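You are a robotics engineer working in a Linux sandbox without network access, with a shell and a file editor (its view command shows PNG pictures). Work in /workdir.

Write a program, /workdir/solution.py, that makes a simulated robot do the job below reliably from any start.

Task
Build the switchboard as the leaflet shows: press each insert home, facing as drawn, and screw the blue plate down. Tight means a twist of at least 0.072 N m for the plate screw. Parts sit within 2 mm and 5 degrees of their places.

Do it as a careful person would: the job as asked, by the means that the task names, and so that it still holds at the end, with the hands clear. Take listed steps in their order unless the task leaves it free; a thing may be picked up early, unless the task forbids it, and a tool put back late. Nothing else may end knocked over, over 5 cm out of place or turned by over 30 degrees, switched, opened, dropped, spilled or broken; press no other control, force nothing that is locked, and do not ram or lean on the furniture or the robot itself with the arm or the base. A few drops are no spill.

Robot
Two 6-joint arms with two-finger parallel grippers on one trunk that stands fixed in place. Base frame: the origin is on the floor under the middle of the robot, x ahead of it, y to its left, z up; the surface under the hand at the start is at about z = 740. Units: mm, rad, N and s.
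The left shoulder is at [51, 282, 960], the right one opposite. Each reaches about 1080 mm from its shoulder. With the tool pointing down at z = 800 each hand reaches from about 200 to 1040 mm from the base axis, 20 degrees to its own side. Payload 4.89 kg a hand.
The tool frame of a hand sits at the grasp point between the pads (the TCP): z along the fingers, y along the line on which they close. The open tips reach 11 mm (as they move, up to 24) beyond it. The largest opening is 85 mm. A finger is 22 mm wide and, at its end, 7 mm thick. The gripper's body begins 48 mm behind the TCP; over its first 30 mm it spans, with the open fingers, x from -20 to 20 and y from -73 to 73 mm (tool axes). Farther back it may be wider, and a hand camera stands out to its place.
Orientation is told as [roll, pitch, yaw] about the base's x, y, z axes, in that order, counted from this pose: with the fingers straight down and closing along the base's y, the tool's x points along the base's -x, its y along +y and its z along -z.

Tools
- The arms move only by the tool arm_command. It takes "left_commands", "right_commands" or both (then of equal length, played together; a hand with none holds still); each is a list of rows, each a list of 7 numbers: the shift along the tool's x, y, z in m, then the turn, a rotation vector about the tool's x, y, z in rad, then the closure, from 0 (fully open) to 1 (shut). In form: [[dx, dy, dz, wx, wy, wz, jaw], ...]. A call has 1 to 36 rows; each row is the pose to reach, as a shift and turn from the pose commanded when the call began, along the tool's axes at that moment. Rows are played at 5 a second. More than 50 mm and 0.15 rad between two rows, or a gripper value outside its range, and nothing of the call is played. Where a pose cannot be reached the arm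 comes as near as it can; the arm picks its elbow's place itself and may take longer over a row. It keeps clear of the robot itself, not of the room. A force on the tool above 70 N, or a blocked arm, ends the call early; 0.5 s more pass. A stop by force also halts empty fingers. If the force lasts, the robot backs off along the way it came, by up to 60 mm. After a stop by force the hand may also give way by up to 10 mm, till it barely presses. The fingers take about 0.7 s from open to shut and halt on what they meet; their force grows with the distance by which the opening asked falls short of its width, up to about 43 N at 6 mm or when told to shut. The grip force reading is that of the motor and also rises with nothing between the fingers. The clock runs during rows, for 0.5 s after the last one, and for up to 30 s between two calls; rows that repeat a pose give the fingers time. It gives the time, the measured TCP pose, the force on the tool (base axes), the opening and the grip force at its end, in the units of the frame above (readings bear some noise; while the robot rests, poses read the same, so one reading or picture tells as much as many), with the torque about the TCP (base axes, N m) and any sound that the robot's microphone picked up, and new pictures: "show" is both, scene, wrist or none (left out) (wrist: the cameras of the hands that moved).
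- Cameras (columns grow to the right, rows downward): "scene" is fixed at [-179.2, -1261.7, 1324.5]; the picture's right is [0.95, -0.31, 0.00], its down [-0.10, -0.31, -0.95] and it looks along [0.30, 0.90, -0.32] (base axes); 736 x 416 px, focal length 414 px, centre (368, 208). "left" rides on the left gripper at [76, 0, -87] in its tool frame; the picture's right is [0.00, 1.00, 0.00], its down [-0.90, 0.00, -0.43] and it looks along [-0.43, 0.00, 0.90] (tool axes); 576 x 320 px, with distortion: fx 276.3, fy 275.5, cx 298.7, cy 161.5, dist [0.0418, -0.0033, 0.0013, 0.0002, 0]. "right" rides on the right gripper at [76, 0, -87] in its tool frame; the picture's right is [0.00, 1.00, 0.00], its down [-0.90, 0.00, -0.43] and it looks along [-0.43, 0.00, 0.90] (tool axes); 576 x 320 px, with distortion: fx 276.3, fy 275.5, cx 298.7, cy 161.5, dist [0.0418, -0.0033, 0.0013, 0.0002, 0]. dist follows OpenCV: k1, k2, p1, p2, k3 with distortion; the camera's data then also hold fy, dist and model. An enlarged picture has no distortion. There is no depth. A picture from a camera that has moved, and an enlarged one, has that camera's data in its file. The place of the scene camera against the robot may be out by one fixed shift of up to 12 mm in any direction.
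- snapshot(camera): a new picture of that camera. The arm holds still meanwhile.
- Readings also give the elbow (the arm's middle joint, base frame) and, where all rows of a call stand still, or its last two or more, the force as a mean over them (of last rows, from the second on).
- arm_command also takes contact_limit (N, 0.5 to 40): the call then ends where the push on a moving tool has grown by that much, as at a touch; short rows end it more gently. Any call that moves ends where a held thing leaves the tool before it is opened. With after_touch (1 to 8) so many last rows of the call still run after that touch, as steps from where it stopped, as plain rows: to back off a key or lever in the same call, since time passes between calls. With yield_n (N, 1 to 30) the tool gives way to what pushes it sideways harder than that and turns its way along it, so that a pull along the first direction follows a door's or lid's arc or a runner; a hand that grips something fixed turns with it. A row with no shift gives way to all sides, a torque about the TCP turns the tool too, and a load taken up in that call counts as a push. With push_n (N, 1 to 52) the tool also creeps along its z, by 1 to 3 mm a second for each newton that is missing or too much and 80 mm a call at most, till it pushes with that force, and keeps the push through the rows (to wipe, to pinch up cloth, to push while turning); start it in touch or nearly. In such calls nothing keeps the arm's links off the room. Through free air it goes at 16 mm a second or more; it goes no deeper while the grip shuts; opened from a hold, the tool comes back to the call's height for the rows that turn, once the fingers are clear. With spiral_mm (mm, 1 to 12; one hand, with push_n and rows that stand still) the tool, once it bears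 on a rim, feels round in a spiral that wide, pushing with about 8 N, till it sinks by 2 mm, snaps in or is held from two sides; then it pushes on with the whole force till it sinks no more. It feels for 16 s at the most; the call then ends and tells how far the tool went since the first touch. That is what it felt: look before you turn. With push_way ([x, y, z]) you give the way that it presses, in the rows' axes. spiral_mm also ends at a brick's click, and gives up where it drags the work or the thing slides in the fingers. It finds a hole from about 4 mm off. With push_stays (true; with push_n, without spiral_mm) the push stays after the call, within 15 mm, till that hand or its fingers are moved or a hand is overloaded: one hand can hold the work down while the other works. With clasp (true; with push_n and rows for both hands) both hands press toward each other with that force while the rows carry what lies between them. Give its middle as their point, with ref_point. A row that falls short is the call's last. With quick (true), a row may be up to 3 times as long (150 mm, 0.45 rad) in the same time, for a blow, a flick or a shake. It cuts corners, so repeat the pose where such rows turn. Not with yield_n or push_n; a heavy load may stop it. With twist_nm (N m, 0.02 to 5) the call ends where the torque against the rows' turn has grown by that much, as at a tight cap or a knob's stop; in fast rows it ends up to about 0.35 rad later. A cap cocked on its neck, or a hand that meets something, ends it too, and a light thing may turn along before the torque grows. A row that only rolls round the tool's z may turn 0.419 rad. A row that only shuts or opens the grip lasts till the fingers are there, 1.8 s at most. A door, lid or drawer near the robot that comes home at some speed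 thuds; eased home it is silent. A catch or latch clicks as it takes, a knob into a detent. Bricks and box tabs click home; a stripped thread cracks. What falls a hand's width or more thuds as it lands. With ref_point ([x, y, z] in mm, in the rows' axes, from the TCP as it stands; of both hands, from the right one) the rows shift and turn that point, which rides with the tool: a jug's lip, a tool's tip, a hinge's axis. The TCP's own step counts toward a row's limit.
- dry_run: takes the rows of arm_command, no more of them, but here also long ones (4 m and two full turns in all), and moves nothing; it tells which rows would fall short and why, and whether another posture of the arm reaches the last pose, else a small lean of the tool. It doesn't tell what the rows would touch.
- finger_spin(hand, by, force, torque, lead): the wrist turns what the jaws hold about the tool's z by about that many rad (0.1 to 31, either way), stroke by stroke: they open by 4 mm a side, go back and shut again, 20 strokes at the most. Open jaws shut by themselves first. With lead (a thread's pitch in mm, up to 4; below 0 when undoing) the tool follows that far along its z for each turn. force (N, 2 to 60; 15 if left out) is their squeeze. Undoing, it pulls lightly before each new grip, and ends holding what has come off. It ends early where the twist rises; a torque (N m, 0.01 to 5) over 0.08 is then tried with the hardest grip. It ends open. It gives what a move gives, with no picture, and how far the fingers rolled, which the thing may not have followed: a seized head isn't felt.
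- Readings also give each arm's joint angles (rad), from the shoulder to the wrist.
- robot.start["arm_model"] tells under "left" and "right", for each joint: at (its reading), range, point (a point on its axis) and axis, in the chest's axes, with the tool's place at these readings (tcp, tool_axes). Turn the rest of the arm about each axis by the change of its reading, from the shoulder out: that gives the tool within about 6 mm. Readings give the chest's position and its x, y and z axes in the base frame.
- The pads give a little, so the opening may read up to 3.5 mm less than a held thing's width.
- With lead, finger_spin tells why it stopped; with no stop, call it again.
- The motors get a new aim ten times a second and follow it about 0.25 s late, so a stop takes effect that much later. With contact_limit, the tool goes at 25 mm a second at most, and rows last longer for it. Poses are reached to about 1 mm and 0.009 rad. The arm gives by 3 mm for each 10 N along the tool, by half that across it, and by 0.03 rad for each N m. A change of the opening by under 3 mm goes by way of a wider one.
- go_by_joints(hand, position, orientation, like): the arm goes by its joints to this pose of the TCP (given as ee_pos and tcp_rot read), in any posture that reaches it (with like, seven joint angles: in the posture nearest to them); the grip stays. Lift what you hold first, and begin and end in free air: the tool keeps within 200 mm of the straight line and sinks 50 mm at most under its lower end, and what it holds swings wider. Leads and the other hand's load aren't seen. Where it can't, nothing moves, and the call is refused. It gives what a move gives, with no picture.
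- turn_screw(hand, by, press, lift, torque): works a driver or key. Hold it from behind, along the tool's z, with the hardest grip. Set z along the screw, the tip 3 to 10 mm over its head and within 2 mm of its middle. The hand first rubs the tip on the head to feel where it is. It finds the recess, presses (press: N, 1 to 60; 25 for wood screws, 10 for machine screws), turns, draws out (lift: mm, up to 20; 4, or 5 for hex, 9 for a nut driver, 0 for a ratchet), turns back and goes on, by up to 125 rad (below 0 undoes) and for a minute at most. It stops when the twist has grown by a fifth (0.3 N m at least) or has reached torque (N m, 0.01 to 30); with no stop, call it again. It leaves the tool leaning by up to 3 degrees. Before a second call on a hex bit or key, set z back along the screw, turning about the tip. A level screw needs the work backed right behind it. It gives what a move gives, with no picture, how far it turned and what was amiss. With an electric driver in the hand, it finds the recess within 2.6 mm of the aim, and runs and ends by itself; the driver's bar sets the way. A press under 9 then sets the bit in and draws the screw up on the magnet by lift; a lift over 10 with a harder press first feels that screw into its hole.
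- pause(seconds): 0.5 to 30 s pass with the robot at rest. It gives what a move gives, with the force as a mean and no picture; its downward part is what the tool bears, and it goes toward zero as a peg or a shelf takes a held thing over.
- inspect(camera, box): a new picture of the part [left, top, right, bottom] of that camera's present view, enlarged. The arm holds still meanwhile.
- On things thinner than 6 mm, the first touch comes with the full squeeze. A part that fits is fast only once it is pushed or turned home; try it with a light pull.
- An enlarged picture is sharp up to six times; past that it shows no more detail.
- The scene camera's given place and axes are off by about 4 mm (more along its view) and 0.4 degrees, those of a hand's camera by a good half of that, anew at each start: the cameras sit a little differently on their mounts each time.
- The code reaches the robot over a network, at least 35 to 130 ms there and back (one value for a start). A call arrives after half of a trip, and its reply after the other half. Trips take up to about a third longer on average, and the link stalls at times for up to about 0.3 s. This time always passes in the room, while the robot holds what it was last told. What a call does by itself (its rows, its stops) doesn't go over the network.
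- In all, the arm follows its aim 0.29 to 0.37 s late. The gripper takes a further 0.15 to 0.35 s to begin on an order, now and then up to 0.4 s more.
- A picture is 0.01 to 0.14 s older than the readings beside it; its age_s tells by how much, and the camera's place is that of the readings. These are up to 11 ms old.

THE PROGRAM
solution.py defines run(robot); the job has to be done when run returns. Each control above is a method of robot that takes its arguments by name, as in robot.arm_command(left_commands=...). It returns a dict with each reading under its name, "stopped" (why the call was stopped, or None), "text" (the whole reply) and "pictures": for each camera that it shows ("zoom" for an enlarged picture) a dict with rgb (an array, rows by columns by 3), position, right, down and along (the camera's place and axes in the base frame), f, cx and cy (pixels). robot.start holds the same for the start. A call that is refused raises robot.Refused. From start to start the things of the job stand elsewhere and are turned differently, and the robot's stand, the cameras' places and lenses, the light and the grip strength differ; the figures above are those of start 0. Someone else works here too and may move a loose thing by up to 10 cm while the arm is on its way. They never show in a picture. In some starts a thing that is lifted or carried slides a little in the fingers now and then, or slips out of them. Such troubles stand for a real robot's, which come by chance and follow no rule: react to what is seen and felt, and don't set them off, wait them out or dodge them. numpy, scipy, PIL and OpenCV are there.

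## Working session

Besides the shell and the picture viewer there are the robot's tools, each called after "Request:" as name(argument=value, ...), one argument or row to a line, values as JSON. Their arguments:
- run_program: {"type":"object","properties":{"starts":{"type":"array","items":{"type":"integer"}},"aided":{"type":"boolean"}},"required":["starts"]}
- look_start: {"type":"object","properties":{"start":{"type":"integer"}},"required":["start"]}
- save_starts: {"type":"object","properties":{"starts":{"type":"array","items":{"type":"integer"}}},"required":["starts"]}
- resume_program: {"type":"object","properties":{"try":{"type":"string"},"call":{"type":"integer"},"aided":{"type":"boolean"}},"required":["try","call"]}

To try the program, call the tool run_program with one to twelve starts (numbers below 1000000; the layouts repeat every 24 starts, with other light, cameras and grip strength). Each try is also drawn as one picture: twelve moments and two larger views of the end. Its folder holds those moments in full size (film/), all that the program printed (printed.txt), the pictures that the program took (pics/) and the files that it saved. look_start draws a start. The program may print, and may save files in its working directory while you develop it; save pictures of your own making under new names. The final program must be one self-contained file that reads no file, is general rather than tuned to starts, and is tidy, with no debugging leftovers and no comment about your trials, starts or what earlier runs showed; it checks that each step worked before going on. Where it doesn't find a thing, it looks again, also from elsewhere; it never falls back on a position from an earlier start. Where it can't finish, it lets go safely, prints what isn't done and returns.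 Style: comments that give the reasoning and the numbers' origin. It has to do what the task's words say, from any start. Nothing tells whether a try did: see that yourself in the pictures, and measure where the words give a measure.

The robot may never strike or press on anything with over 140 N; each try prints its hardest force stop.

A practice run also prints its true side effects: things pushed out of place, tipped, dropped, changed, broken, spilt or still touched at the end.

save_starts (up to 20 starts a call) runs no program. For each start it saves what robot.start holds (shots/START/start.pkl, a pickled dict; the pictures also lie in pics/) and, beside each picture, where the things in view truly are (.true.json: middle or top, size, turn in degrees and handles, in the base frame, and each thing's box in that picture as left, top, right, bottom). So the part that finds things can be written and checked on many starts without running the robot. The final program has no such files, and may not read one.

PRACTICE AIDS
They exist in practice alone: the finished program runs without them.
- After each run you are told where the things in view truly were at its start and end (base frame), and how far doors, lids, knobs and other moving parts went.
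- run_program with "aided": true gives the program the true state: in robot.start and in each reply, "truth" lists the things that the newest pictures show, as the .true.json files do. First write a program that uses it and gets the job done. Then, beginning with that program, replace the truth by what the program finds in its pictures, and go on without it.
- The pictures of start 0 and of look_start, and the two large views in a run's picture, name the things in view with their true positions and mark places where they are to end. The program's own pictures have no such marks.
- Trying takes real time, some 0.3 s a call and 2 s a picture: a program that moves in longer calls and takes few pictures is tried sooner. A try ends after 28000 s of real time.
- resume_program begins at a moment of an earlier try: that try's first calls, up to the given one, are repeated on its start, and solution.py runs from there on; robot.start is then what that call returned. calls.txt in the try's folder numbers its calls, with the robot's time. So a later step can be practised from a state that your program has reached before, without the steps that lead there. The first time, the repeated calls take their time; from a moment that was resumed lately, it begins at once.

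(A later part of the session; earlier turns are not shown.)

```bash
cd /workdir && cat src/40_arm.py src/42_place.py
```

```text
# -------------------------------------------------------------------------------------- arms

class Trouble(Exception):
    """A step did not work out; the text says what was seen or felt."""


def heading(angle):
    return np.array([math.cos(angle), math.sin(angle)])


def leaning(lean):
    """The turn that makes the fingers point that way off straight down; its length is the angle."""
    return turn(lean[1], -lean[0], 0)


def tool_pose(point, yaw, lean=(0.0, 0.0)):
    return shift(*point) @ leaning(lean) @ turn(z=yaw) @ DOWN


def lean_of(pose):
    level = pose[:2, 2]
    return level * math.atan2(norm(level), -pose[2, 2]) / max(norm(level), 1e-9)


@functools.lru_cache(None)
def hand_points(opening):
    """Points all over the hand, in the tool's frame; closer together toward the finger tips."""
    body = [[-20, -73, -78, 20, 73, -48], [-42, -45, -190, 42, 45, -78],
            [20, -45, -125, 102, 45, -72]]     # the task's figures; last, the camera
    points = []
    for box in [*finger_shape(opening).blocks[:, :6], *body]:
        low, high = np.reshape(box, (2, 3))
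        step = np.interp(tip_depth(opening) - high[2], [0, 70], [4, 22])
        counts = np.ceil((high - low) / step).astype(int)
        shares = np.array(list(np.ndindex(*counts + 1))) / counts
        points.append(low + (high - low) * shares[(shares % 1 == 0).any(1)])
    return np.vstack(points)


class Arm:
    """One arm with its gripper and camera."""

    STRIDE, SWING = 45.0, 0.14                  # of a row; the robot takes 50 mm and 0.15 rad
    NEAR = 205.0                                # nearer to the foot, the wrist would meet the robot
    JOINT = 50 * np.array([[*heading(k * math.pi / 4), -0.7] for k in range(8)] + [[0, 0, -1.1]])

    def __init__(self, robot, side):
        self.robot, self.side = robot, side
        model = robot.start["arm_model"][side]
        point, axis = np.array(model["point"]), np.array(model["axis"])
        self.foot = point[0] + robot.start["chest position"]
        # Lengths from the robot's own model: upper arm and forearm, the wrist's sideways
        # offset, its short link, and the way from its middle to the TCP.
        links = [point[3] - point[1], point[4] - point[3]]
        self.span = sum(norm(link - axis[1] * (link @ axis[1])) for link in links)
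        self.offset = (point[6] - point[0]) @ axis[1]
        self.link = abs((point[6] - point[4]) @ axis[5])
        self.hand = abs((model["tcp"] - point[5]) @ axis[6])
        self.roll_limit = model["range"][6][1]
        sign = np.sign(self.foot[1])            # parked, it is out of the other arm's way
        self.parked = tool_pose([400, 700 * sign, TABLE + 340], 0.6 * sign)

        self.bias = np.zeros(3)                 # added to its readings, see calibrate
        self.fix = np.eye(4)                    # from the camera's stated place to its true one
        self.asked = 85.0                       # the opening asked of the fingers
        self.load = self.held = None            # the thing held, and its pose in the tool's frame
        self.width = 0.0                        # its width between the pads
        self.read(robot.start)
        picture = robot.start["pictures"][side]
        self.lens = picture["f"], np.array([picture["cx"], picture["cy"]])
        self.frame = np.array(picture["rgb"].shape[1::-1])
        self.mount = inverse(self.pose) @ camera_pose(picture)

    def read(self, reply):
        self.pose = shift(*self.bias + reply[self.side + "_ee_pos"])
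        self.pose[:3, :3] = (Rotation.from_euler("xyz", reply[self.side + "_tcp_rot"]).as_matrix()
                             @ DOWN[:3, :3])
        self.opening = reply[self.side + "_gripper_width"]
        self.force = np.array(reply[self.side + "_ft_force"])
        self.stopped, self.text = reply["stopped"] or "", reply["text"]

    # ---- reach

    def bearing(self, point):
        return math.atan2(point[1] - self.foot[1], point[0] - self.foot[0])

    def posture(self, pose):
        """For a pose of the tool: the length that the arm has to spare, its bearing, the roll of
        its wrist, and the places of the wrist's three joints."""
        wrist = carry(pose, [0, 0, -self.hand])
        sideways = self.offset / max(norm((wrist - self.foot)[:2]), abs(self.offset))
        bearing = self.bearing(wrist) - math.asin(sideways)
        (x, y, z), (c, s) = pose[:3, 2], heading(bearing)
        link = np.array([-z * c, -z * s, x * c + y * s])
        link /= max(norm(link), 1e-9)
        bend = wrist - self.link * link
        end = bend - self.offset * np.array([-s, c, 0])
        roll = math.atan2(-link @ pose[:3, 1], -link @ pose[:3, 0])
        return self.span - norm(end - self.foot), bearing, roll, np.array([wrist, bend, end])

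    def reaches(self, pose, spare=6.0):
        """With under 6 mm to spare the elbow is within 0.25 rad of straight."""
        left, _, roll, joints = self.posture(pose)
        return (left > spare and abs(roll) < self.roll_limit - 0.06
                and norm((joints[1] - self.foot)[:2]) > self.NEAR)

    def drawn_in(self, pose):
        """The pose, moved toward the arm's foot or away from it as far as it is out of reach."""
        for _ in range(6):
            left, bearing, _, joints = self.posture(pose)
            cramped = self.NEAR - norm((joints[1] - self.foot)[:2])
            pose = shift(*(min(left - 2, 0) + max(cramped, 0)) * heading(bearing)) @ pose
        return pose

    def body(self, pose, opening):
        """Points on the hand and under the wrist's joints."""
        joints = self.posture(pose)[3][:, None] + self.JOINT
        return np.vstack([carry(pose, hand_points(round(opening))), *joints])

    def angles(self, pose):
        """Yaw and lean of a pose; the yaw is counted the way that the wrist can go."""
        lean = lean_of(pose)
        yaw = yaw_of(leaning(-lean) @ pose)
        _, bearing, roll, _ = self.posture(pose)
        return bearing + roll + wrap(yaw - bearing - roll), lean

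    # ---- moves

    def play(self, poses, openings=None, **options):
        """Plays poses as rows.  They count from where the tool is, so misses do not add up."""
        back, rows = inverse(self.pose), []
        for pose, self.asked in zip(poses, openings or [self.asked] * len(poses)):
            step = back @ pose
            rows.append([*map(float, step[:3, 3] / 1000), *map(float, rotation_of(step)),
                         float(np.clip(1 - self.asked / 85, 0, 1))])
        try:
            self.read(self.robot.arm_command(**{self.side + "_commands": rows}, **options))
        except self.robot.Refused as refusal:
            raise Trouble(f"a move was refused ({refusal})") from refusal
        if self.load:
            self.load.pose = self.pose @ self.held
            if "left the tool" in self.stopped or self.opening < self.width / 2:
                load, self.load = self.load, None
                self.grip(0)
                if self.opening > 2:            # the fingers have caught a thinner part of it
                    self.load, self.width = load, self.opening
                raise Trouble(f"it slipped {'in' if self.load else 'out of'} the fingers")

    def path(self, start, goal, stride=STRIDE):
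        (yaw0, lean0), (yaw1, lean1) = self.angles(start), self.angles(goal)
        count = max(1, math.ceil(max(gap(start, goal)[0] / stride,
                                     (abs(yaw1 - yaw0) + norm(lean1 - lean0)) / self.SWING)))
        return [tool_pose(start[:3, 3] + k * (goal - start)[:3, 3], yaw0 + k * (yaw1 - yaw0),
                          lean0 + k * (lean1 - lean0)) for k in np.arange(1, count + 1) / count]

    def move(self, *goals, stride=STRIDE, rest=1, **options):
        """Goes through the goals in straight lines, then rests for some rows."""
        poses = [pose for a, b in zip((self.pose, *goals), goals)
                 for pose in self.path(a, b, stride)] + [goals[-1]] * rest
        while poses:
            poses[:1] = self.path(self.pose, poses[0], self.STRIDE + 4)
            # A call turns by less than half a turn, where a rotation vector would flip over.
            count = 1
            while count < min(36, len(poses)) and gap(self.pose, poses[count])[1] < 2.6:
                count += 1
            self.play(poses[:count], **options)
            if "left the tool" in self.stopped:         # what had slipped still hung on till here
                continue
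            if self.stopped or gap(self.pose, poses[count - 1])[0] > 15:
                raise Trouble(f"the {self.side} arm stopped short ({self.stopped})")
            del poses[:count]

    def creep(self, goal):
        """A slow move near things, which ends at a touch."""
        self.move(goal, stride=5.0, contact_limit=8.0)

    def rise(self, height):
        self.move(self.drawn_in(shift(z=height) @ self.pose), stride=15.0)

    def servo(self, goal, within, swing, tries=6):
        """A move misses by up to 1 mm, at the TCP or at the foot of the load.  Short ones take
        that out; they overshoot, hence 0.7."""
        foot = self.held[:3, 3] if self.load else np.zeros(3)
        for _ in range(tries):
            way, spin = carry(goal - self.pose, foot), rotation_of(goal @ inverse(self.pose))
            if norm(way[:2]) < within and abs(way[2]) < 0.7 and abs(spin[2]) < swing:
                break
            change = np.append(0.7 * way, np.clip(spin * [0.3, 0.3, 0.7], -0.08, 0.08))
            self.play([nudged(self.pose, change, np.eye(3), carry(self.pose, foot))] * 2)

    def press(self, force, poses, **options):
        """Creeps straight down till it bears with that force, and keeps it through the poses."""
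        self.play(poses, push_n=force, push_way=list(map(float, -self.pose[2, :3])), **options)

    def push(self, force, rows, **options):
        self.press(force, [self.pose] * rows, **options)

    def ease(self):
        """Takes a push off.  The arm has given 0.3 mm for each newton."""
        self.play([shift(z=0.3 * max(self.force[2] - 1, 0)) @ self.pose] * 2)

    def grip(self, opening):
        self.play([self.pose] * 3, [opening] * 3)

    def hold(self, pose):
        """Takes the load to be at that pose."""
        self.held, self.load.pose = inverse(self.pose) @ pose, pose

    def release(self, play):
        """Takes the push off, then opens by play."""
        self.ease()
        self.load = None
        self.grip(self.width + play)

    # ---- camera

    def aim(self, point, bearing, slant, distance):
        """The tool's pose that has the camera see point from that distance, along a line with
        that bearing and slant from straight down.  The point is 0.1 rad off the picture's
        middle, away from the fingers."""
        own_slant = math.acos(self.mount[2, 2])
        line = np.append(math.sin(slant) * heading(bearing), -math.cos(slant))
        pose = tool_pose(point - distance * line, bearing,
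                         (slant + 0.1 - own_slant) * heading(bearing))
        return pose @ shift(*-self.mount[:3, 3])

    def look(self, points=None, margin=6.0):
        """An enlarged picture that holds the points, or the whole view; it has no distortion."""
        box = [0, 0, *self.frame]
        if points is not None:
            local = carry(inverse(self.pose @ self.mount @ self.fix), points)
            pixels = self.lens[1] + self.lens[0] * local[:, :2] / np.maximum(local[:, 2:], 20)
            edge = margin * self.lens[0] / max(local[:, 2].mean(), 20)
            low = np.clip(pixels.min(0) - edge, 0, self.frame - 20)
            high = np.clip(pixels.max(0) + edge, low + 20, self.frame)
            box = [*low, *high]
        reply = self.robot.inspect(camera=self.side, box=[int(value) for value in box])
        in_hand = [(finger_shape(self.opening), np.eye(4))]
        if self.load and points is None:
            in_hand.append((self.load.shape, self.held))
        return self.place(View(reply["pictures"]["zoom"], in_hand))

    def place(self, view):
        stated = shift(*self.bias) @ view.stated
        return view.place(stated @ self.fix, stated @ inverse(self.mount))

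    def calibrate(self, views, pose):
        """Finds the camera's true place on the hand from views of the base from all round.

        Gives the base's pose as this arm measures it.
        """
        # The task gives the mount's error as about 2.5 mm and 0.004 rad, more along the view.
        freedom = np.array([20, 20, 3, 0, 0, 0.2, 4, 4, 8, 0.005, 0.005, 0.005, 0.3])
        change = np.zeros(len(freedom))
        guesses = [sweep([view], BASE, pose, 12, 0.05) for view in views]

        def unpack(change):
            change = change * freedom
            self.fix = shift(*change[6:9]) @ turn(*change[9:12])
            for view in views:
                self.place(view)
            return nudged(pose, change, np.eye(3), pose[:3, 3])

        def misses(change):
            moved, blur = unpack(change), change[12] * freedom[12]
            return np.concatenate([edge.weight * (edge.misses(moved) - blur) for edge in edges]
                                  + [0.5 * change])

        for reach in 4.0, 2.0, 1.0:
            edges = [Edges(view, BASE, guess).match(reach) for view, guess in zip(views, guesses)]
            change = least_squares(misses, change, loss="soft_l1", f_scale=0.3, max_nfev=25).x
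            guesses = [unpack(change)] * len(views)
        return guesses[0]

    def agree(self, measured, agreed):
        """Shifts the readings, so that both arms tell the same place for one point."""
        self.bias = self.bias + agreed - measured
        self.pose = shift(*agreed - measured) @ self.pose


# ------------------------------------------------------------------- looking and getting about

class Thing:
    """A loose thing.  While its place is not known, pose tells where to look first."""

    def __init__(self, shape, pose, known=True):
        self.shape, self.pose, self.known = shape, pose, known


class Workplace:
    """What is known of the bench, and how the arms get about and look there."""

    SURE, LIKELY, FAINT = 0.65, 0.45, 0.3       # grades; wrong shapes seldom get over 0.4
    HEADROOM = 10.0                             # kept between a travelling hand and all else

    def __init__(self, robot):
        self.arms = Arm(robot, "right"), Arm(robot, "left")
        self.busy = self.arms[0]                # one arm works at a time, the other is parked
        self.bench = Bench()
        self.chance = np.random.default_rng(0)
        self.base = None                        # the base's pose
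        self.fitted = []                        # shapes with their seats in the base's frame
        self.loose = []

    def board(self):
        if self.base is None:
            return []
        return [(BASE, self.base)] + [(shape, self.base @ seat) for shape, seat in self.fitted]

    def scene(self, without=None):
        return self.board() + [(thing.shape, thing.pose) for thing in self.loose
                               if thing.known and thing is not without]

    # ---- getting about

    def skyline(self):
        """The height to keep over, 12 mm wide of things; a stray insert may stand anywhere."""
        heights = np.maximum(self.bench.heights(self.scene()), self.bench.clutter)
        return self.bench.grown(np.maximum(heights, TABLE + REGULATOR.size[2]), 12) + self.HEADROOM

    def sunk(self, points, layer):
        """How far the points lie under a layer of heights, at the most."""
        return float((self.bench.under(layer, points) - points[:, 2]).max())

    def route(self, arm, goal):
        """Goes up, over what is in the way, and down.  Under the skyline it feels its way."""
        skyline, goal = self.skyline(), arm.drawn_in(goal)
        poses, lifts = [arm.pose, *arm.path(arm.pose, goal, 30.0)], []
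        for pose in poses:
            points = arm.body(pose, max(arm.opening, arm.asked))
            if arm.load:
                points = np.vstack([points, carry(pose @ arm.held, arm.load.shape.points)])
            lifts.append(max(0.0, self.sunk(points, skyline)))
        levels = np.array([pose[2, 3] for pose in poses]) + lifts
        levels = np.minimum(np.maximum.accumulate(levels),
                            np.maximum.accumulate(levels[::-1])[::-1])
        poses = [arm.drawn_in(shift(z=level - pose[2, 3]) @ pose)
                 for pose, level in zip(poses, levels)]
        # The arm lags and would cut the first corner, so it waits there for two rows.
        arm.move(*poses[:1] * (2 if lifts[0] else 0), *poses, stride=40.0, rest=2)
        if lifts[-1] > self.HEADROOM / 2:
            arm.creep(goal)
        elif lifts[-1]:
            arm.move(goal)

    def park(self, arm):
        if gap(arm.pose, arm.parked)[0] > 30:
            self.route(arm, arm.parked)

    def travel(self, arm, goal):
        self.park(self.arms[arm is self.arms[0]])
        self.busy = arm
        self.route(arm, goal)

    def nearest(self, point):
        """The arm to look at a point with: the one at work, unless it is a long way for it."""
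        return min(self.arms, key=lambda arm: max(norm((point - arm.foot)[:2]), 900)
                   - 40 * (arm is self.busy))

    # ---- looking

    def views_of(self, arm, point, sights, box=None):
        """Pictures of a point.  A sight is the turn from the arm's bearing, slant and distance.

        A sight that is out of reach or too near to something is swung toward the arm, and
        failing that, taken from farther off.
        """
        skyline, views, outward, laden = self.skyline(), [], arm.bearing(point), bool(arm.load)
        if not laden:
            arm.asked = 85.0                    # wide open, the fingers leave the middle free
        for angle, slant, distance in sights:
            for extra, swing in itertools.product((0, 50, 100, 150, 200), np.arange(0, 1, 0.08)):
                pose = (shift(*point) @ leaning(swing * heading(outward)) @ shift(*-point)
                        @ arm.aim(point, outward + angle, slant, distance + extra))
                if arm.reaches(pose, 10) and self.sunk(arm.body(pose, 85), skyline) <= 0:
                    try:
                        self.travel(arm, pose)
                        views.append(arm.look(box, 20))
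                    except Trouble as trouble:
                        if laden:
                            raise
                        print(f"While looking round: {trouble}.")
                        self.busy.rise(40)
                    break
        return views

    def overview(self, arm, x, y, distance):
        point = np.array([x, y, TABLE])
        return self.views_of(arm, point, [(-arm.bearing(point), 0.2, distance)])

    def board_shape(self):
        """The base with all that is in it, as one shape."""
        board = Shape("board", BASE.size)
        for shape, seat in (BASE, np.eye(4)), *self.fitted:
            board.merge(shape, seat[:3, 3])
        return board

    def track_board(self, views, reach=6.0):
        """Each push shifts the board a little, so its pose is taken anew.  Tells if it shows."""
        board, others = self.board_shape(), self.scene()[len(self.board()):]
        pose = sweep(views, board, self.base, reach, reach / 80, others)
        pose, grade = fit(views, board, pose, (3, 3, 0.7, 0, 0, 0.03), others=others)
        if grade > self.LIKELY:
            self.base = pose
        return grade > self.LIKELY

    def find_board(self, arm):
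        """Looks for the board from high up, from one place after the other."""
        board = self.board_shape()
        for y, x in itertools.product((-100, -400, 200, -650, 450), (760, 1000, 520)):
            for view in self.overview(arm, x, y, 450):
                places = scan([Evidence(view, [])], board, shift(z=TABLE),
                              np.array([x - 250, y - 350]), np.array([x + 300, y + 350]), 8)
                found = [recognise([view], board, pose, [], 12) for pose, _ in places]
                pose, grade = max(found, key=lambda result: result[1], default=(None, 0))
                if grade > self.SURE:
                    self.base = pose
                    return
        raise Trouble("the wooden base was not found")

    def measure(self, thing):
        """Looks at a thing from close by; from all round unless it stands upright."""
        shape, pose = thing.shape, thing.pose
        upright = is_level(shape, pose) and tilt_of(pose) < 0.1
        sights = [(angle, 0.35 if upright else 0.5, max(190, 1.1 * shape.size.max()))
                  for angle in ((-0.8, 0.8) if upright else (-2.3, -0.8, 0.8, 2.3))]
        point = middle(shape, pose)
        views = self.views_of(self.nearest(point), point, sights, corners(shape, pose))
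        if not views:
            return 0.0
        thing.pose, grade = recognise(views, shape, pose, self.scene(thing), 7)
        if shape is SCREW and not is_plumb(pose):       # any dark rim may pass for its shank
            grade += 0.3 if ripple(views, thing.pose) > 2 else -0.3
        return grade * self.is_vacant(thing)

    def is_vacant(self, thing):
        """Whether the thing, less a skin of 3 mm, is clear of the bench and of known things."""
        core = []
        for low, high in thing.shape.boxes():
            if high[2] - low[2] > 1:
                skin = np.minimum(3 + 0.15 * (high - low) * is_round(thing.shape), (high - low) / 2)
                core += itertools.product(*np.linspace(low + skin, high - skin, 3).T)
        core = carry(thing.pose, core)
        for shape, pose in self.scene(thing):
            points, boxes = carry(inverse(pose), core)[:, None], shape.boxes()
            if ((points > boxes[:, 0]) & (points < boxes[:, 1])).all(2).any():
                return False
        return core[:, 2].min() > TABLE - 1.5

    def guesses(self, views, shape, point):
        """Poses near a point where the views may show a shape, lying anyhow; the best first."""
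        scene, low, high = self.scene(), point[:2] - 150, point[:2] + 150
        evidence = [Evidence(view, scene, shape is SCREW) for view in views]
        ways = resting(shape)
        allowed = functools.partial(self.bench.under, self.bench.may_hold(shape))
        count = 8 if shape is SCREW else 8 // len(ways)
        places = [place for way in ways for place in
                  scan(evidence, shape, shift(z=TABLE) @ way, low, high, count, allowed)]
        # It may also lean on other things or lie on the board, where something odd shows.
        spots = grid_of(low, high, 3.0, TABLE)
        spots[..., 2] = self.bench.under(self.bench.grown(self.bench.heights(scene), 4), spots)
        odd, free = np.array([item.read(item.odd, spots + UP * shape.size.min() / 2)
                              for item in evidence]).transpose(1, 0, 2, 3)
        spots = spots[((odd * free).sum(0) > 0.5 * free.sum(0) + 0.1)
                      & (self.bench.under(self.bench.bare, spots) > 0)]
        if len(spots):
            places += [(pose, 0.5) for pose in breed(evidence, shape, spots, self.chance)]
        found = [(*recognise(views, shape, pose, scene, 4), likeness) for pose, likeness in places]
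        found = [(pose, grade, likeness) for pose, grade, likeness in found
                 if grade > self.FAINT and self.is_vacant(Thing(shape, pose))]
        if not found:
            return []
        poses, grades, likeness = map(np.array, zip(*found))
        if shape is not SCREW:                  # a screw mirrors the bench, and explains little
            gain = gains(evidence, shape, poses)
            likeness = 0.7 * gain / abs(gain).max()
        # Edges and colours count alike; a level pose is likelier than a tilted one.
        worth = grades + likeness + [0.1 * is_level(shape, pose) for pose in poses]
        return [poses[k] for k in np.argsort(-worth) if likeness[k] > 0]

    def seek(self, thing):
        """Looks for a thing where it was last, then farther and farther round."""
        shape, last = thing.shape, middle(thing.shape, thing.pose) * [1, 1, 0] + TABLE * UP
        points = grid_of(last[:2] - 880, last[:2] + 880, 220, TABLE).reshape(-1, 3)
        near_bare = self.bench.grown(self.bench.bare * (self.bench.clutter <= TABLE), 80)
        points = sorted((point for point in points if self.bench.under(near_bare, point)),
                        key=lambda point: norm(point - last))
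        for point in [last, *points[1:9], last, *points[1:30]]:         # each time from other sides
            first = self.chance.uniform(-0.5, 0.5)
            views = self.views_of(self.nearest(point), point + 15 * UP,
                                  [(first + angle, 0.35, 290) for angle in (-1.9, 0, 1.9)])
            if not views:
                continue
            self.track_board(views)
            best, tried = (self.LIKELY, None), []
            for pose in self.guesses(views, shape, point):
                if len(tried) < 3 and best[0] < self.SURE and all(
                        gap(pose, other)[0] > 4 for other in tried):
                    tried.append(pose)
                    guess = Thing(shape, pose)
                    best = max(best, (self.measure(guess), guess.pose), key=lambda pair: pair[0])
            if best[1] is not None:
                thing.pose, thing.known = best[1], True
                return
        raise Trouble("it was not found on the bench")

    # ---- the first look round

    def calibrate(self, arm):
        """Five views of the base tell where the camera sits, and where this arm has the base."""
        sights = (0, 0.1, 240), (0, 0.55, 200), (1.5, 0.3, 270), (2.6, 0.15, 230), (-1.5, 0.3, 270)
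        for _ in range(3):
            views = self.views_of(arm, carry(self.base, [0, 0, RIM]), sights,
                                  corners(BASE, self.base))
            if len(views) > 2:
                pose, grade = recognise(views, BASE, arm.calibrate(views, self.base), [], 1)
                if grade > self.SURE:
                    if arm is self.arms[0]:
                        self.base = on_table(*pose[:2, 3], yaw_of(pose))
                    arm.agree(pose[:3, 3], self.base[:3, 3])
                    return
            arm.fix = np.eye(4)
            self.find_board(arm)
        raise Trouble(f"the {arm.side} camera got no good views of the base")

    def survey(self):
        """Finds the board, maps the bench round it, and finds the loose things."""
        self.find_board(self.arms[0])
        views = []
        # A view from 400 mm holds 300 by 500 mm sharply enough; ten of them overlap well.
        for arm, rows in zip(self.arms, ((-20, -270, -520), (230, 480))):
            self.calibrate(arm)
            for x, y in [(-110, y) for y in rows] + [(170, y) for y in rows[::-1]]:
                views += self.overview(arm, *self.base[:2, 3] + (x, y), 400)
        wanted = collections.Counter([DRIVER, *PARTS])
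        low, high = self.base[:2, 3] - (300, 620), self.base[:2, 3] + (400, 620)
        for kinds in [shape for shape in wanted if shape is not SCREW], [SCREW]:
            evidence = [Evidence(view, self.scene(), SCREW in kinds) for view in views]
            allowed = self.bench.open & (self.bench.grown(self.bench.heights(self.scene()), 10)
                                         <= TABLE)
            guesses = []
            for shape in kinds:
                for pose, likeness in scan(evidence, shape, shift(z=TABLE) @ resting(shape)[0],
                                           low, high, 2 * wanted[shape] + 4,
                                           lambda spots: self.bench.under(allowed, spots)):
                    pose, grade = recognise(views, shape, pose, self.scene(), 4)
                    guesses.append((grade + likeness, grade, Thing(shape, pose)))
            guesses.sort(key=lambda guess: -guess[0])
            # What is plain from afar is taken at once.  The rest, and screws and screwdriver, whose
            # tips are a few pixels wide from there, get a close look once the map tells the way.
            for close in False, True:
                for _, grade, thing in guesses:
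                    if wanted[thing.shape] and self.is_vacant(thing) and thing not in self.loose:
                        if (self.measure(thing) > self.LIKELY if close and grade > self.FAINT
                                else grade > self.SURE and not is_round(thing.shape)):
                            self.loose.append(thing)
                            wanted[thing.shape] -= 1
                self.learn(views)
        self.loose += [Thing(shape, self.base, False) for shape in wanted.elements()]

    def learn(self, views):
        scene = self.scene()
        self.bench.learn([Evidence(view, scene) for view in views], scene)
```

```bash
cd /workdir && cat src/45_plan.py; cat dev/wrap.py; cat dev/dbg.py
```

```text
# ------------------------------------------------------------------------------------- grasps

# tool: in the thing's own frame; slack: how far askew the fingers may safely come in.
Grasp = collections.namedtuple("Grasp", "tool width toll slack", defaults=[0.0, math.inf])
Plan = collections.namedtuple("Plan", "cost arm grasp seat thing pose skew spot",
                              defaults=[None] * 7)

PAD = 11.0                                      # half a finger's width
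SLANT = 0.72                                    # between the fingers and the screwdriver
COLLAR = 112.0                                  # from its tip to where they hold it
PLAY = 8.0                                      # the fingers come in this much wider than a thing
# Width between the pads and height of the finger tips on a thing that is put in place.  The
# tips then stay 2.5 mm over the base's rim, the fuse base and the plate; on a screw they reach
# 2.5 mm under its head, from where it cannot be squeezed out.
GRIPS = collections.defaultdict(lambda: (WIDE, RIM - FLOOR + 2.5), {
    BRIDGE: (31.8, CAP - FUSE_FLOOR + 3.5), PLATE: (RIB, SHEET + 2.5), SCREW: (9.0, SHANK - 2.5)})


def grasp_at(frame, lean, side, width, depth=0.0, aside=0.0, **traits):
    """A grasp that closes along the frame's y and leans about it; its tips pass it by depth."""
    return Grasp(frame @ turn(y=lean) @ shift(x=aside) @ turn(z=side) @ DOWN
                 @ shift(z=depth - tip_depth(width)), width, **traits)


@functools.lru_cache(None)
def final_grasps(shape):
    """Grasps that fit in the board.  Leaning gives 4 mm more reach for each degree."""
    if shape is DRIVER:
        # From behind it cannot be taken off the bench, nor would an upright hand reach the far
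        # holes.  Held aslant at its collar, it has its tip in the camera's view; the pads'
        # corners stay 3 mm over the bench.
        return [grasp_at(shift(z=COLLAR), SLANT, math.pi, 26.0, 3.0)]
    width, low = GRIPS[shape]
    grasps = []
    most = 5 if shape is SCREW else 3           # the far holes lie 30 mm beyond the far bays
    for lean, side in itertools.product(np.arange(-most, most + 1) / 10, (0, math.pi)):
        # A screw's flat head is taken near the lower corner of a leaning pad.
        aside = np.clip(-40 * lean, -8, 8) if shape is SCREW else 0.0
        frame = shift(x=aside, z=low + PAD * abs(math.sin(lean)))
        grasps.append(grasp_at(frame, lean, side, width))
    return grasps


@functools.lru_cache(None)
def other_grasps(shape):
    """Grasps from any side, to fetch a thing nearer or to stand it up."""
    if shape is PLATE:
        return []
    if shape is DRIVER:
        # From above, best at its centre of gravity.  Against a wall there is room for a finger
        # only beside the collar or the shaft, with the hand rolled away.
        return [grasp_at(shift(z=place) @ turn(z=roll), lean, side, width, 7.0 - 7 * abs(roll),
                         toll=0.01 * (150 - place))
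                for place, width in ((150, 33.0), (115, 26.0), (88, 5.8), (60, 5.8))
                for lean, roll in ((1.2, 0), (1.5, 0), (1.8, 0), (1.5, -0.35), (1.5, 0.35))
                for side in (0, math.pi)]
    if shape is SCREW:
        # To be stood up, or laid down from its head, it is taken by the pads' corner that is at
        # the bench while it lies.  In a tight place it is taken from above, across or by its ends.
        head, level = shift(z=SHANK + 1.75), math.pi / 2 - SAG
        ends = shift(z=SCREW.size[2] / 2) @ turn(z=math.pi / 2) @ turn(x=level)
        holds = ([(head, 0.45, 9.0, 9.5), (head, 0.6, 9.0, 9.5), (shift(z=3), 2.37, 4.8, -8)]
                 + [(*hold, aside) for hold in ((head, level, 9.0), (ends, 0, SCREW.size[2]))
                    for aside in (-6, 0, 6)])
        return [grasp_at(frame, lean, side, width, 2.5, aside, toll=0.03 * width)
                for frame, lean, width, aside in holds for side in (0, math.pi)]
    grasps = []
    for across, lean in itertools.product((np.eye(4), turn(z=math.pi / 2), turn(x=math.pi / 2)),
                                          np.arange(36) * math.pi / 18):
        # A knob or a rocker counts only where a pad would bear on it.
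        size = shape.size if across[2, 1] > 0.5 else np.minimum(shape.size, [99, 99, CAP])
        length, width, height = size @ abs(across[:3, :3])
        skin = 0.5 / max(abs(math.sin(lean)) / length, abs(math.cos(lean)) / height)
        frame = shift(z=size[2] / 2) @ across
        # Askew, the pads must still pass both near edges by 4 mm, or they squeeze it away.
        grasps += [grasp_at(frame, lean, side, width, depth, toll=0.03 * (5 - depth),
                            slack=min(2 * (skin + depth - 4), length / 2) / width)
                   for side in (0, math.pi) for depth in (5, 0, 8 - skin)]
    # At the edge of reach, with a corner toward the arm, it is taken by two opposite edges.
    diagonal = math.atan2(*shape.size[:2])
    return grasps + [grasp_at(shift(z=FOOT) @ turn(z=angle), lean, side, norm(shape.size[:2]),
                              toll=2.0, slack=0.0)
                     for angle in (diagonal, -diagonal) for side in (0, math.pi)
                     for lean in (-1.0, -0.85, -0.7, 0.7, 0.85, 1.0)]


def guises(shape, pose):
    """The poses that cannot be told from this one."""
    if shape is DRIVER:                         # its grasps come from its x, so that is to be up
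        return [pose @ turn(z=math.atan2(pose[2, 1], pose[2, 0]))]
    count = 24 if shape is SCREW else shape.facings
    return [pose @ turn(z=2 * math.pi * k / count) for k in range(count)]


def facings(shape, seat, grasp):
    """The ways in which a thing that is held so may sit in its seat."""
    if shape is not SCREW:
        return guises(shape, seat)
    # The nearest insert's corner is 13.7 and 9.7 mm from a hole.  Upright fingers clear it when
    # they close across that line; leaning ones when they point outward.
    outward = math.atan2(math.copysign(9.7, seat[1, 3]), math.copysign(13.7, seat[0, 3]))
    seats = []
    for pose in guises(shape, shift(*seat[:3, 3]) @ turn(z=outward)):
        tool = pose @ grasp.tool
        lean = lean_of(tool)
        if (lean @ heading(outward) > 0 if norm(lean) > 0.01
                else abs(tool[:2, 1] @ heading(outward)) < 0.3):
            seats.append(pose)
    return seats


class Planner(Workplace):
    """Chooses arm and grasp.  Costs are such that setting a thing down on the way counts 2."""

    RELAY = 2.0
    SKEW = 20.0                                 # for each rad that the fingers come in askew
    UPRIGHTING = 7.0                            # a relay with the hand leaning far, both ways

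    def __init__(self, robot):
        super().__init__(robot)
        self.mishaps = []                       # where the hand was when the step at hand failed

    def hazards(self, thing=None):
        """Layers of heights, with the cost of each mm that the hand would sink into them."""
        layers = [(0.1, self.bench.clutter)]    # only guessed
        if thing:
            heights = self.bench.heights(self.scene(thing))
            layers += [(3.0, heights), (0.03, self.bench.grown(heights, 4))]
        return layers

    def strain(self, arm, tool, grasp, hazards):
        """The cost of having the hand at a pose."""
        lean = norm(lean_of(tool))
        if lean > 1.06 or abs(tool[2, 1]) > 0.6 or not (
                arm.reaches(tool) and arm.reaches(tool @ shift(z=-45), -math.inf)):
            return math.inf
        spare, _, roll, _ = arm.posture(shift(z=50) @ tool)
        points = arm.body(tool, grasp.width + PLAY)
        # One failure there may have been chance; two outweigh 0.4 rad of lean.
        doubt = sum(0.7 * max(0, 1 - angle / 0.4) for distance, angle in
                    (gap(tool, pose) for pose in self.mishaps) if distance < 100)
        return (2 * lean + 3 * abs(tool[2, 1]) + 0.1 * abs(roll) + 0.2 * max(0, 4 - spare) + doubt
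                + sum(rate * max(0, self.sunk(points, layer)) for rate, layer in hazards))

    def endings(self, shape, seats):
        """For each arm and final grasp, the cheapest seat."""
        hazards, plans = self.hazards(), []
        for arm, grasp in itertools.product(self.arms, final_grasps(shape)):
            options = [Plan(self.strain(arm, self.base @ pose @ grasp.tool, grasp, hazards),
                            arm, grasp, pose)
                       for seat in seats for pose in facings(shape, seat, grasp)]
            plans.append(min(options, key=lambda plan: plan.cost))
        plans.sort(key=lambda plan: plan.cost + 0.15 * (plan.arm is not self.busy))
        return plans

    def spots_for(self, thing, finisher):
        """Free places for a thing with their costs: near, roomy and in the finisher's reach."""
        radius = norm(corners(thing.shape, resting(thing.shape)[0]).max(0)[:2])
        spots, room = self.bench.free_spots(self.scene(thing), radius + 10)

        def distance(point):
            return np.linalg.norm((spots - point)[:, :2], axis=1)

        costs = (0.001 * (distance(thing.pose[:3, 3]) + distance(self.base[:3, 3]))
                 + 0.02 * np.maximum(distance(finisher.foot) - 870, 0)
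                 + 0.02 * np.maximum(radius + 45 - room, 0))
        return [(costs[k], spots[k]) for k in np.argsort(costs)]

    def resting_place(self, arm, shape, grasp, spots, hazards, ending=None):
        """The cheapest pose in which the hand can leave a thing on the bench, and its cost.

        The screwdriver and a lying screw are next taken aslant, which needs reach and room.
        """
        usual = resting(shape)[0]
        ways = [(self.UPRIGHTING * round(usual[2, 2] - way[2, 2]), way @ turn(z=half))
                for way in resting(shape) for half in (0, math.pi)[:1 + (abs(way[2, 2]) < 0.5)]]
        spots = [(cost, spot) for cost, spot in spots if norm((spot - arm.foot)[:2]) < 940][:8]
        best = math.inf, None
        onward = {DRIVER: final_grasps(DRIVER), SCREW: other_grasps(SCREW)[:4]}.get(shape)
        for toll, way in ways:
            tool = way @ grasp.tool
            for (cost, spot), yaw in itertools.product(spots, np.arange(12) * math.pi / 6):
                if cost + toll + 2 * norm(lean_of(tool)) < best[0] and tool[2, 2] < -0.5:
                    place = shift(*spot) @ turn(z=yaw)
                    total = cost + toll + self.strain(arm, place @ tool, grasp, hazards)
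                    if ending and onward and way[2, 2] < 0.5:
                        total += min(self.strain(ending.arm, place @ way @ then.tool, then, hazards)
                                     for then in onward)
                    best = min(best, (total, place @ way), key=lambda pair: pair[0])
        return best

    def plan(self, shape, endings):
        """The cheapest next move for a thing of that shape: to a seat, or to a better place.

        At the edge of their reach the fingers come in askew, and turn the thing as they close.
        """
        if not endings or endings[0].cost == math.inf:
            raise Trouble("no arm reaches its place")
        best = Plan(math.inf)
        things = {thing: self.hazards(thing) for thing in self.loose if thing.shape is shape}

        def picks(thing, arm, grasp, skew):
            toll = (grasp.toll + 0.3 * (arm is not self.busy)
                    + self.SKEW * (skew + 3 * max(0, skew - grasp.slack)))
            return min((Plan(toll + self.strain(arm, askew(shape, pose, angle) @ grasp.tool, grasp,
                                                things[thing]),
                             arm, grasp, None, thing, pose, angle)
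                        for pose in guises(shape, thing.pose) for angle in {skew, -skew}),
                       key=lambda plan: plan.cost)

        skews = 0.0, 0.15, 0.3, 0.45
        for skew, thing, ending in itertools.product(skews, things, endings):
            if self.SKEW * skew + ending.cost < best.cost:
                plan = picks(thing, ending.arm, ending.grasp, skew)
                if plan.cost + ending.cost < best.cost:
                    best = plan._replace(cost=plan.cost + ending.cost, seat=ending.seat)
        rest = self.RELAY + endings[0].cost
        for skew, thing in itertools.product(skews, things):
            if self.SKEW * skew + rest >= best.cost:
                break
            spots = self.spots_for(thing, endings[0].arm)
            for plan in sorted((picks(thing, arm, grasp, skew) for arm in self.arms
                                for grasp in final_grasps(shape) + other_grasps(shape)),
                               key=lambda plan: plan.cost):
                if plan.cost + rest < best.cost:
                    cost, spot = self.resting_place(plan.arm, shape, plan.grasp, spots,
                                                    things[thing], endings[0])
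                    if plan.cost + rest + cost < best.cost:
                        best = plan._replace(cost=plan.cost + rest + cost, spot=spot)
        if not best.arm:
            raise Trouble("no arm can get at it")
        return best


# ---- dev wrapper
import pickle, time, sys, contextlib, traceback
np.set_printoptions(suppress=True, precision=1, linewidth=250)
def P6(T): return np.r_[T[:3, 3], np.degrees(rotation_of(T))].round(1)
def PY(T): return '(%.1f %.1f %.1f y%.1f t%.1f)'%(*T[:3,3],math.degrees(yaw_of(T)),math.degrees(tilt_of(T)))
def PT(T): return '[%.1f %.1f %.1f y%.0f l%.2f]'%(*T[:3,3],math.degrees(yaw_of(T@DOWN)),norm(lean_of(T)))
ST=dict(depth=0,t=0,views=0,quiet=0,job=None,calls=0)
def show(x):
    if isinstance(x,Shape): return x.name
    if isinstance(x,Thing): return x.shape.name+PY(x.pose)
    if isinstance(x,Arm): return x.side
    if isinstance(x,Plan): return 'Plan(%.2f %s %s w%.0f %s %s)'%(x.cost,x.arm.side,show(x.thing),x.grasp.width,PT(x.pose@x.grasp.tool) if x.thing else '', 'seat'+PY(x.seat) if x.seat is not None else 'spot'+PY(x.spot))
    if isinstance(x,View): return 'v%d'%getattr(x,'n',-1)
    if isinstance(x,np.ndarray) and x.shape==(4,4): return PY(x)
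    if isinstance(x,(float,np.floating)): return '%.2f'%x
    if isinstance(x,(list,tuple)): return '['+' '.join(show(i) for i in x[:6])+']' if not(x and isinstance(x[0],tuple) and isinstance(x[0][0],Shape)) else '..'
    if callable(x): return ''
    return str(x)
def say(*a):
    if not ST.get('mute'): print('%5.0f'%ST['t'],' '*ST['depth']+' '.join(map(str,a)),flush=True)
def trace(owner,name,head=True,after=None):
    f=getattr(owner,name)
    def g(self,*a,**k):
        if head: say('>',name,*map(show,a))
        ST['depth']+=1
        try: r=f(self,*a,**k)
        except Trouble as e:
            ST['depth']-=1; say('!',name,e); raise
        ST['depth']-=1
        if r is not None or not head or after: say('<',name,*([] if head else map(show,a)),'->',show(r),after(self,*a) if after else '')
        return r
    setattr(owner,name,g)
def armstate(a,*x): return 'tq%.2f '%a.reply[a.side+'_ft_torque'][2]+'%s F%s w%.1f %s %s'%(PT(a.pose),a.force,a.opening,[l for l in a.text.split('\n') if l.startswith(('heard','the '))] or '',a.stopped[:70])
for n in 'find_board','seek','survey','pick','set_down','recover','press_in','lay_plate','start_screw','install','tighten','faults','use','find_tip','check_driver','put_back':
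    if hasattr(Job,n): trace(Job,n)
trace(Job,'calibrate',after=lambda s,a:(P6(a.fix),a.bias,PY(s.base)))
for n in 'measure','plan','guesses','comes_up':
    if hasattr(Job,n): trace(Job,n,False)
trace(Job,'track_board',False,lambda s,*a:PY(s.base))
trace(Job,'check_hold',False,lambda s,a:P6(a.held@DOWN))
for n in ('push','grip'): trace(Arm,n,False,armstate)
_stroke=Job.stroke
def stroke(self,arm,hole):
    ST['mute']=1
    try: r=_stroke(self,arm,hole)
    finally: ST['mute']=0
    T=[]
    if 'truth' in arm.robot.start:
        p=carry(self.base,[*hole,0])[:2]
        T=[(t['yaw'],t['centre'][2]) for t in arm.robot.snapshot(camera=arm.side)['truth'] if t['name']=='plate screw' and norm(np.array(t['centre'][:2])-p)<12]
    pose=arm.load.pose
    say('K h%.1f'%self.tip_height(arm),'off',carry(inverse(self.base),pose[:3,3])[:2]-hole,'F',arm.force,'sw%.0f'%math.degrees(SWEEP-wrap(yaw_of(pose)-arm.bearing(pose[:3,3])-math.pi)),'held',arm.held[:3,3],'sl%.3f'%norm(lean_of(inverse(arm.held))),PY(self.base)[1:-6],ST.get('st',''),arm.stopped[30:50],[l for l in arm.text.split('\n') if l.startswith(('heard','the '))] or '',T or '')
    return r
Job.stroke=stroke
_sight=Job.sight_tip
def sight_tip(self,arm):
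    ST['mute']=1; a=arm.load.pose; b=self.base
    try: r=_sight(self,arm)
    finally: ST['mute']=0
    ST['st']='v%d tip%s'%(ST['views']-1,(inverse(a)@arm.load.pose)[:2,3])
    if not r: say('sight_tip failed',ST['st'])
    return r
Job.sight_tip=sight_tip
_lower=Job.lower_tip
def lower_tip(self,arm,by):
    if abs(by)>0.35: say('lower_tip %.1f'%by)
    return _lower(self,arm,by)
Job.lower_tip=lower_tip
trace(Arm,'servo',False,lambda a,g,*x:(a.pose-g)[:3,3])
_read=Arm.read
def read(self,reply): ST['t']=reply['t']; ST['calls']+=1; self.reply=reply; _read(self,reply)
Arm.read=read
_look=Arm.look
def look(self,*a,**k):
    v=_look(self,*a,**k); v.n=ST['views']; ST['views']+=1; j=ST['job']
    with open('views.pkl','ab') as f: pickle.dump(dict(n=v.n,jpg=cv2.imencode('.png',v.rgb.astype(np.uint8))[1],f=v.f,centre=v.centre,stated=v.stated,camera=v.camera,tool=v.tool,opening=self.opening,side=self.side,load=self.load and (self.load.shape.name,self.held),scene=[(s.name,p) for s,p in j.scene()],lost=[(t.shape.name,t.pose) for t in j.loose if not t.known]),f)
    return v
Arm.look=look
_fit=fit
def fit(views,shape,pose,*a,**k):
    r=_fit(views,shape,pose,*a,**k)
    if not ST['quiet']: say('  fit',show(views),shape.name,PY(r[0]),'d',(middle(shape,r[0])-middle(shape,pose)),'%.1f'%math.degrees(gap(r[0],pose)[1]),'g%.2f'%r[1])
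    return r
_rec=recognise
def recognise(views,shape,pose,*a,**k):
    ST['quiet']+=1; r=_rec(views,shape,pose,*a,**k); ST['quiet']-=1
    if r[1]>0.3 or len(views)<5: say('  rec',show(views),shape.name,PY(r[0]),'d',(middle(shape,r[0])-middle(shape,pose)),'%.1f'%math.degrees(gap(r[0],pose)[1]),'g%.2f'%r[1])
    return r
_init=Job.__init__
def init(self,robot): ST['job']=self; _init(self,robot)
Job.__init__=init
_learn=Job.learn
def learn(self,views):
    _learn(self,views); b=self.bench; np.savez_compressed('bench.npz',bare=b.bare,open=b.open,clutter=b.clutter)
Job.learn=learn
_run=run
def run(robot):
    t0=time.time(); real=sys.stdout; notes=[]
    class Tee:
        def __init__(s,f): s.f=f
        def write(s,x):
            s.f.write(x)
            if x[:1].isalpha() and x[:5]!='STATE': notes.append(x[:80])
        def flush(s): s.f.flush()
    with open('out.txt','w') as f, contextlib.redirect_stdout(Tee(f)):
        try: _run(robot)
        except Exception: traceback.print_exc(file=f); notes.append(traceback.format_exc()[-300:])
    print('%.0fs real, %.0fs cpu, %d calls, %d views'%(time.time()-t0,time.process_time(),ST['calls'],ST['views']),*notes[:7],sep='\n')


# ---- dev helpers
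import pickle, time
np.set_printoptions(suppress=True, precision=2, linewidth=200)
def draw(view, shape, pose, others=(), s=2, reach=1.0, im=None):
    if im is None: im = cv2.resize(view.rgb.astype(np.uint8), None, fx=s, fy=s, interpolation=cv2.INTER_CUBIC)
    e = Edges(view, shape, pose, others).match(reach)
    for a, b, w in zip(e.at, e.found, e.weight):
        if w > 0.1: cv2.circle(im, tuple(np.round((b + 0.5) * s - 0.5).astype(int)), 1, (255, 0, 0), -1)
        cv2.circle(im, tuple(np.round((a + 0.5) * s - 0.5).astype(int)), 1, (0, 255, 0), -1)
    return im
NAMES = {'wooden switchboard base': BASE, 'blue face plate': PLATE, 'three pin socket': SOCKET, 'iron regulator': REGULATOR, 'fuse base': FUSE_BASE, 'red main switch': MAIN_SWITCH, 'cream switch': SWITCH, 'green pilot lamp': LAMP, 'black charging outlet': OUTLET, 'white fuse bridge': BRIDGE, 'plate screw': SCREW, 'DRV': DRIVER}
def true_things(T): return [(NAMES[t['name']], on_table(*t['centre'][:2], math.radians(t['yaw']))) for t in T if t['name'] in NAMES]
def P6(T): return np.r_[T[:3, 3], np.degrees(rotation_of(T))].round(2)
def load_view(d, opening=None):
    v = View.__new__(View); v.rgb = d['rgb'].astype(np.float32); v.height, v.width = v.rgb.shape[:2]
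    v.f, v.centre, v.stated, v.camera, v.tool = d['f'], d['centre'], d['stated'], d['camera'], d['tool']
    w = d.get('opening', 85) if opening is None else opening
    v.blinds = [(finger_shape(w), v.tool)] if v.tool is not None else []
    return v
def truth_of(s):
    import json
    return true_things(json.load(open('/workdir/shots/%d/pics/000_left.true.json'%(s%24)))['things'])
def truth_all(s,L=()):
    import json; T={}
    for c in 'left','right','scene':
        for t in json.load(open('/workdir/shots/%d/pics/000_%s.true.json'%(s%24,c)))['things']: T[t['name'],tuple(t['centre'])]=t
    for n,d in L:
        if n=='survey':
            for t in d['truth']: T[t['name'],tuple(t['centre'])]=t
    return true_things(T.values())

BY={s.name:s for s in NAMES.values()}
def load_run(folder):
    V=[]
    with open(folder+'/views.pkl','rb') as f:
        while True:
            try: d=pickle.load(f)
            except Exception: break
            V.append(d)
    return V
def view_of(d):
    v=load_view(dict(d,rgb=cv2.imdecode(d['jpg'],1))); v.scene=[(BY[n],p) for n,p in d['scene']]; v.n=d['n']; return v
```

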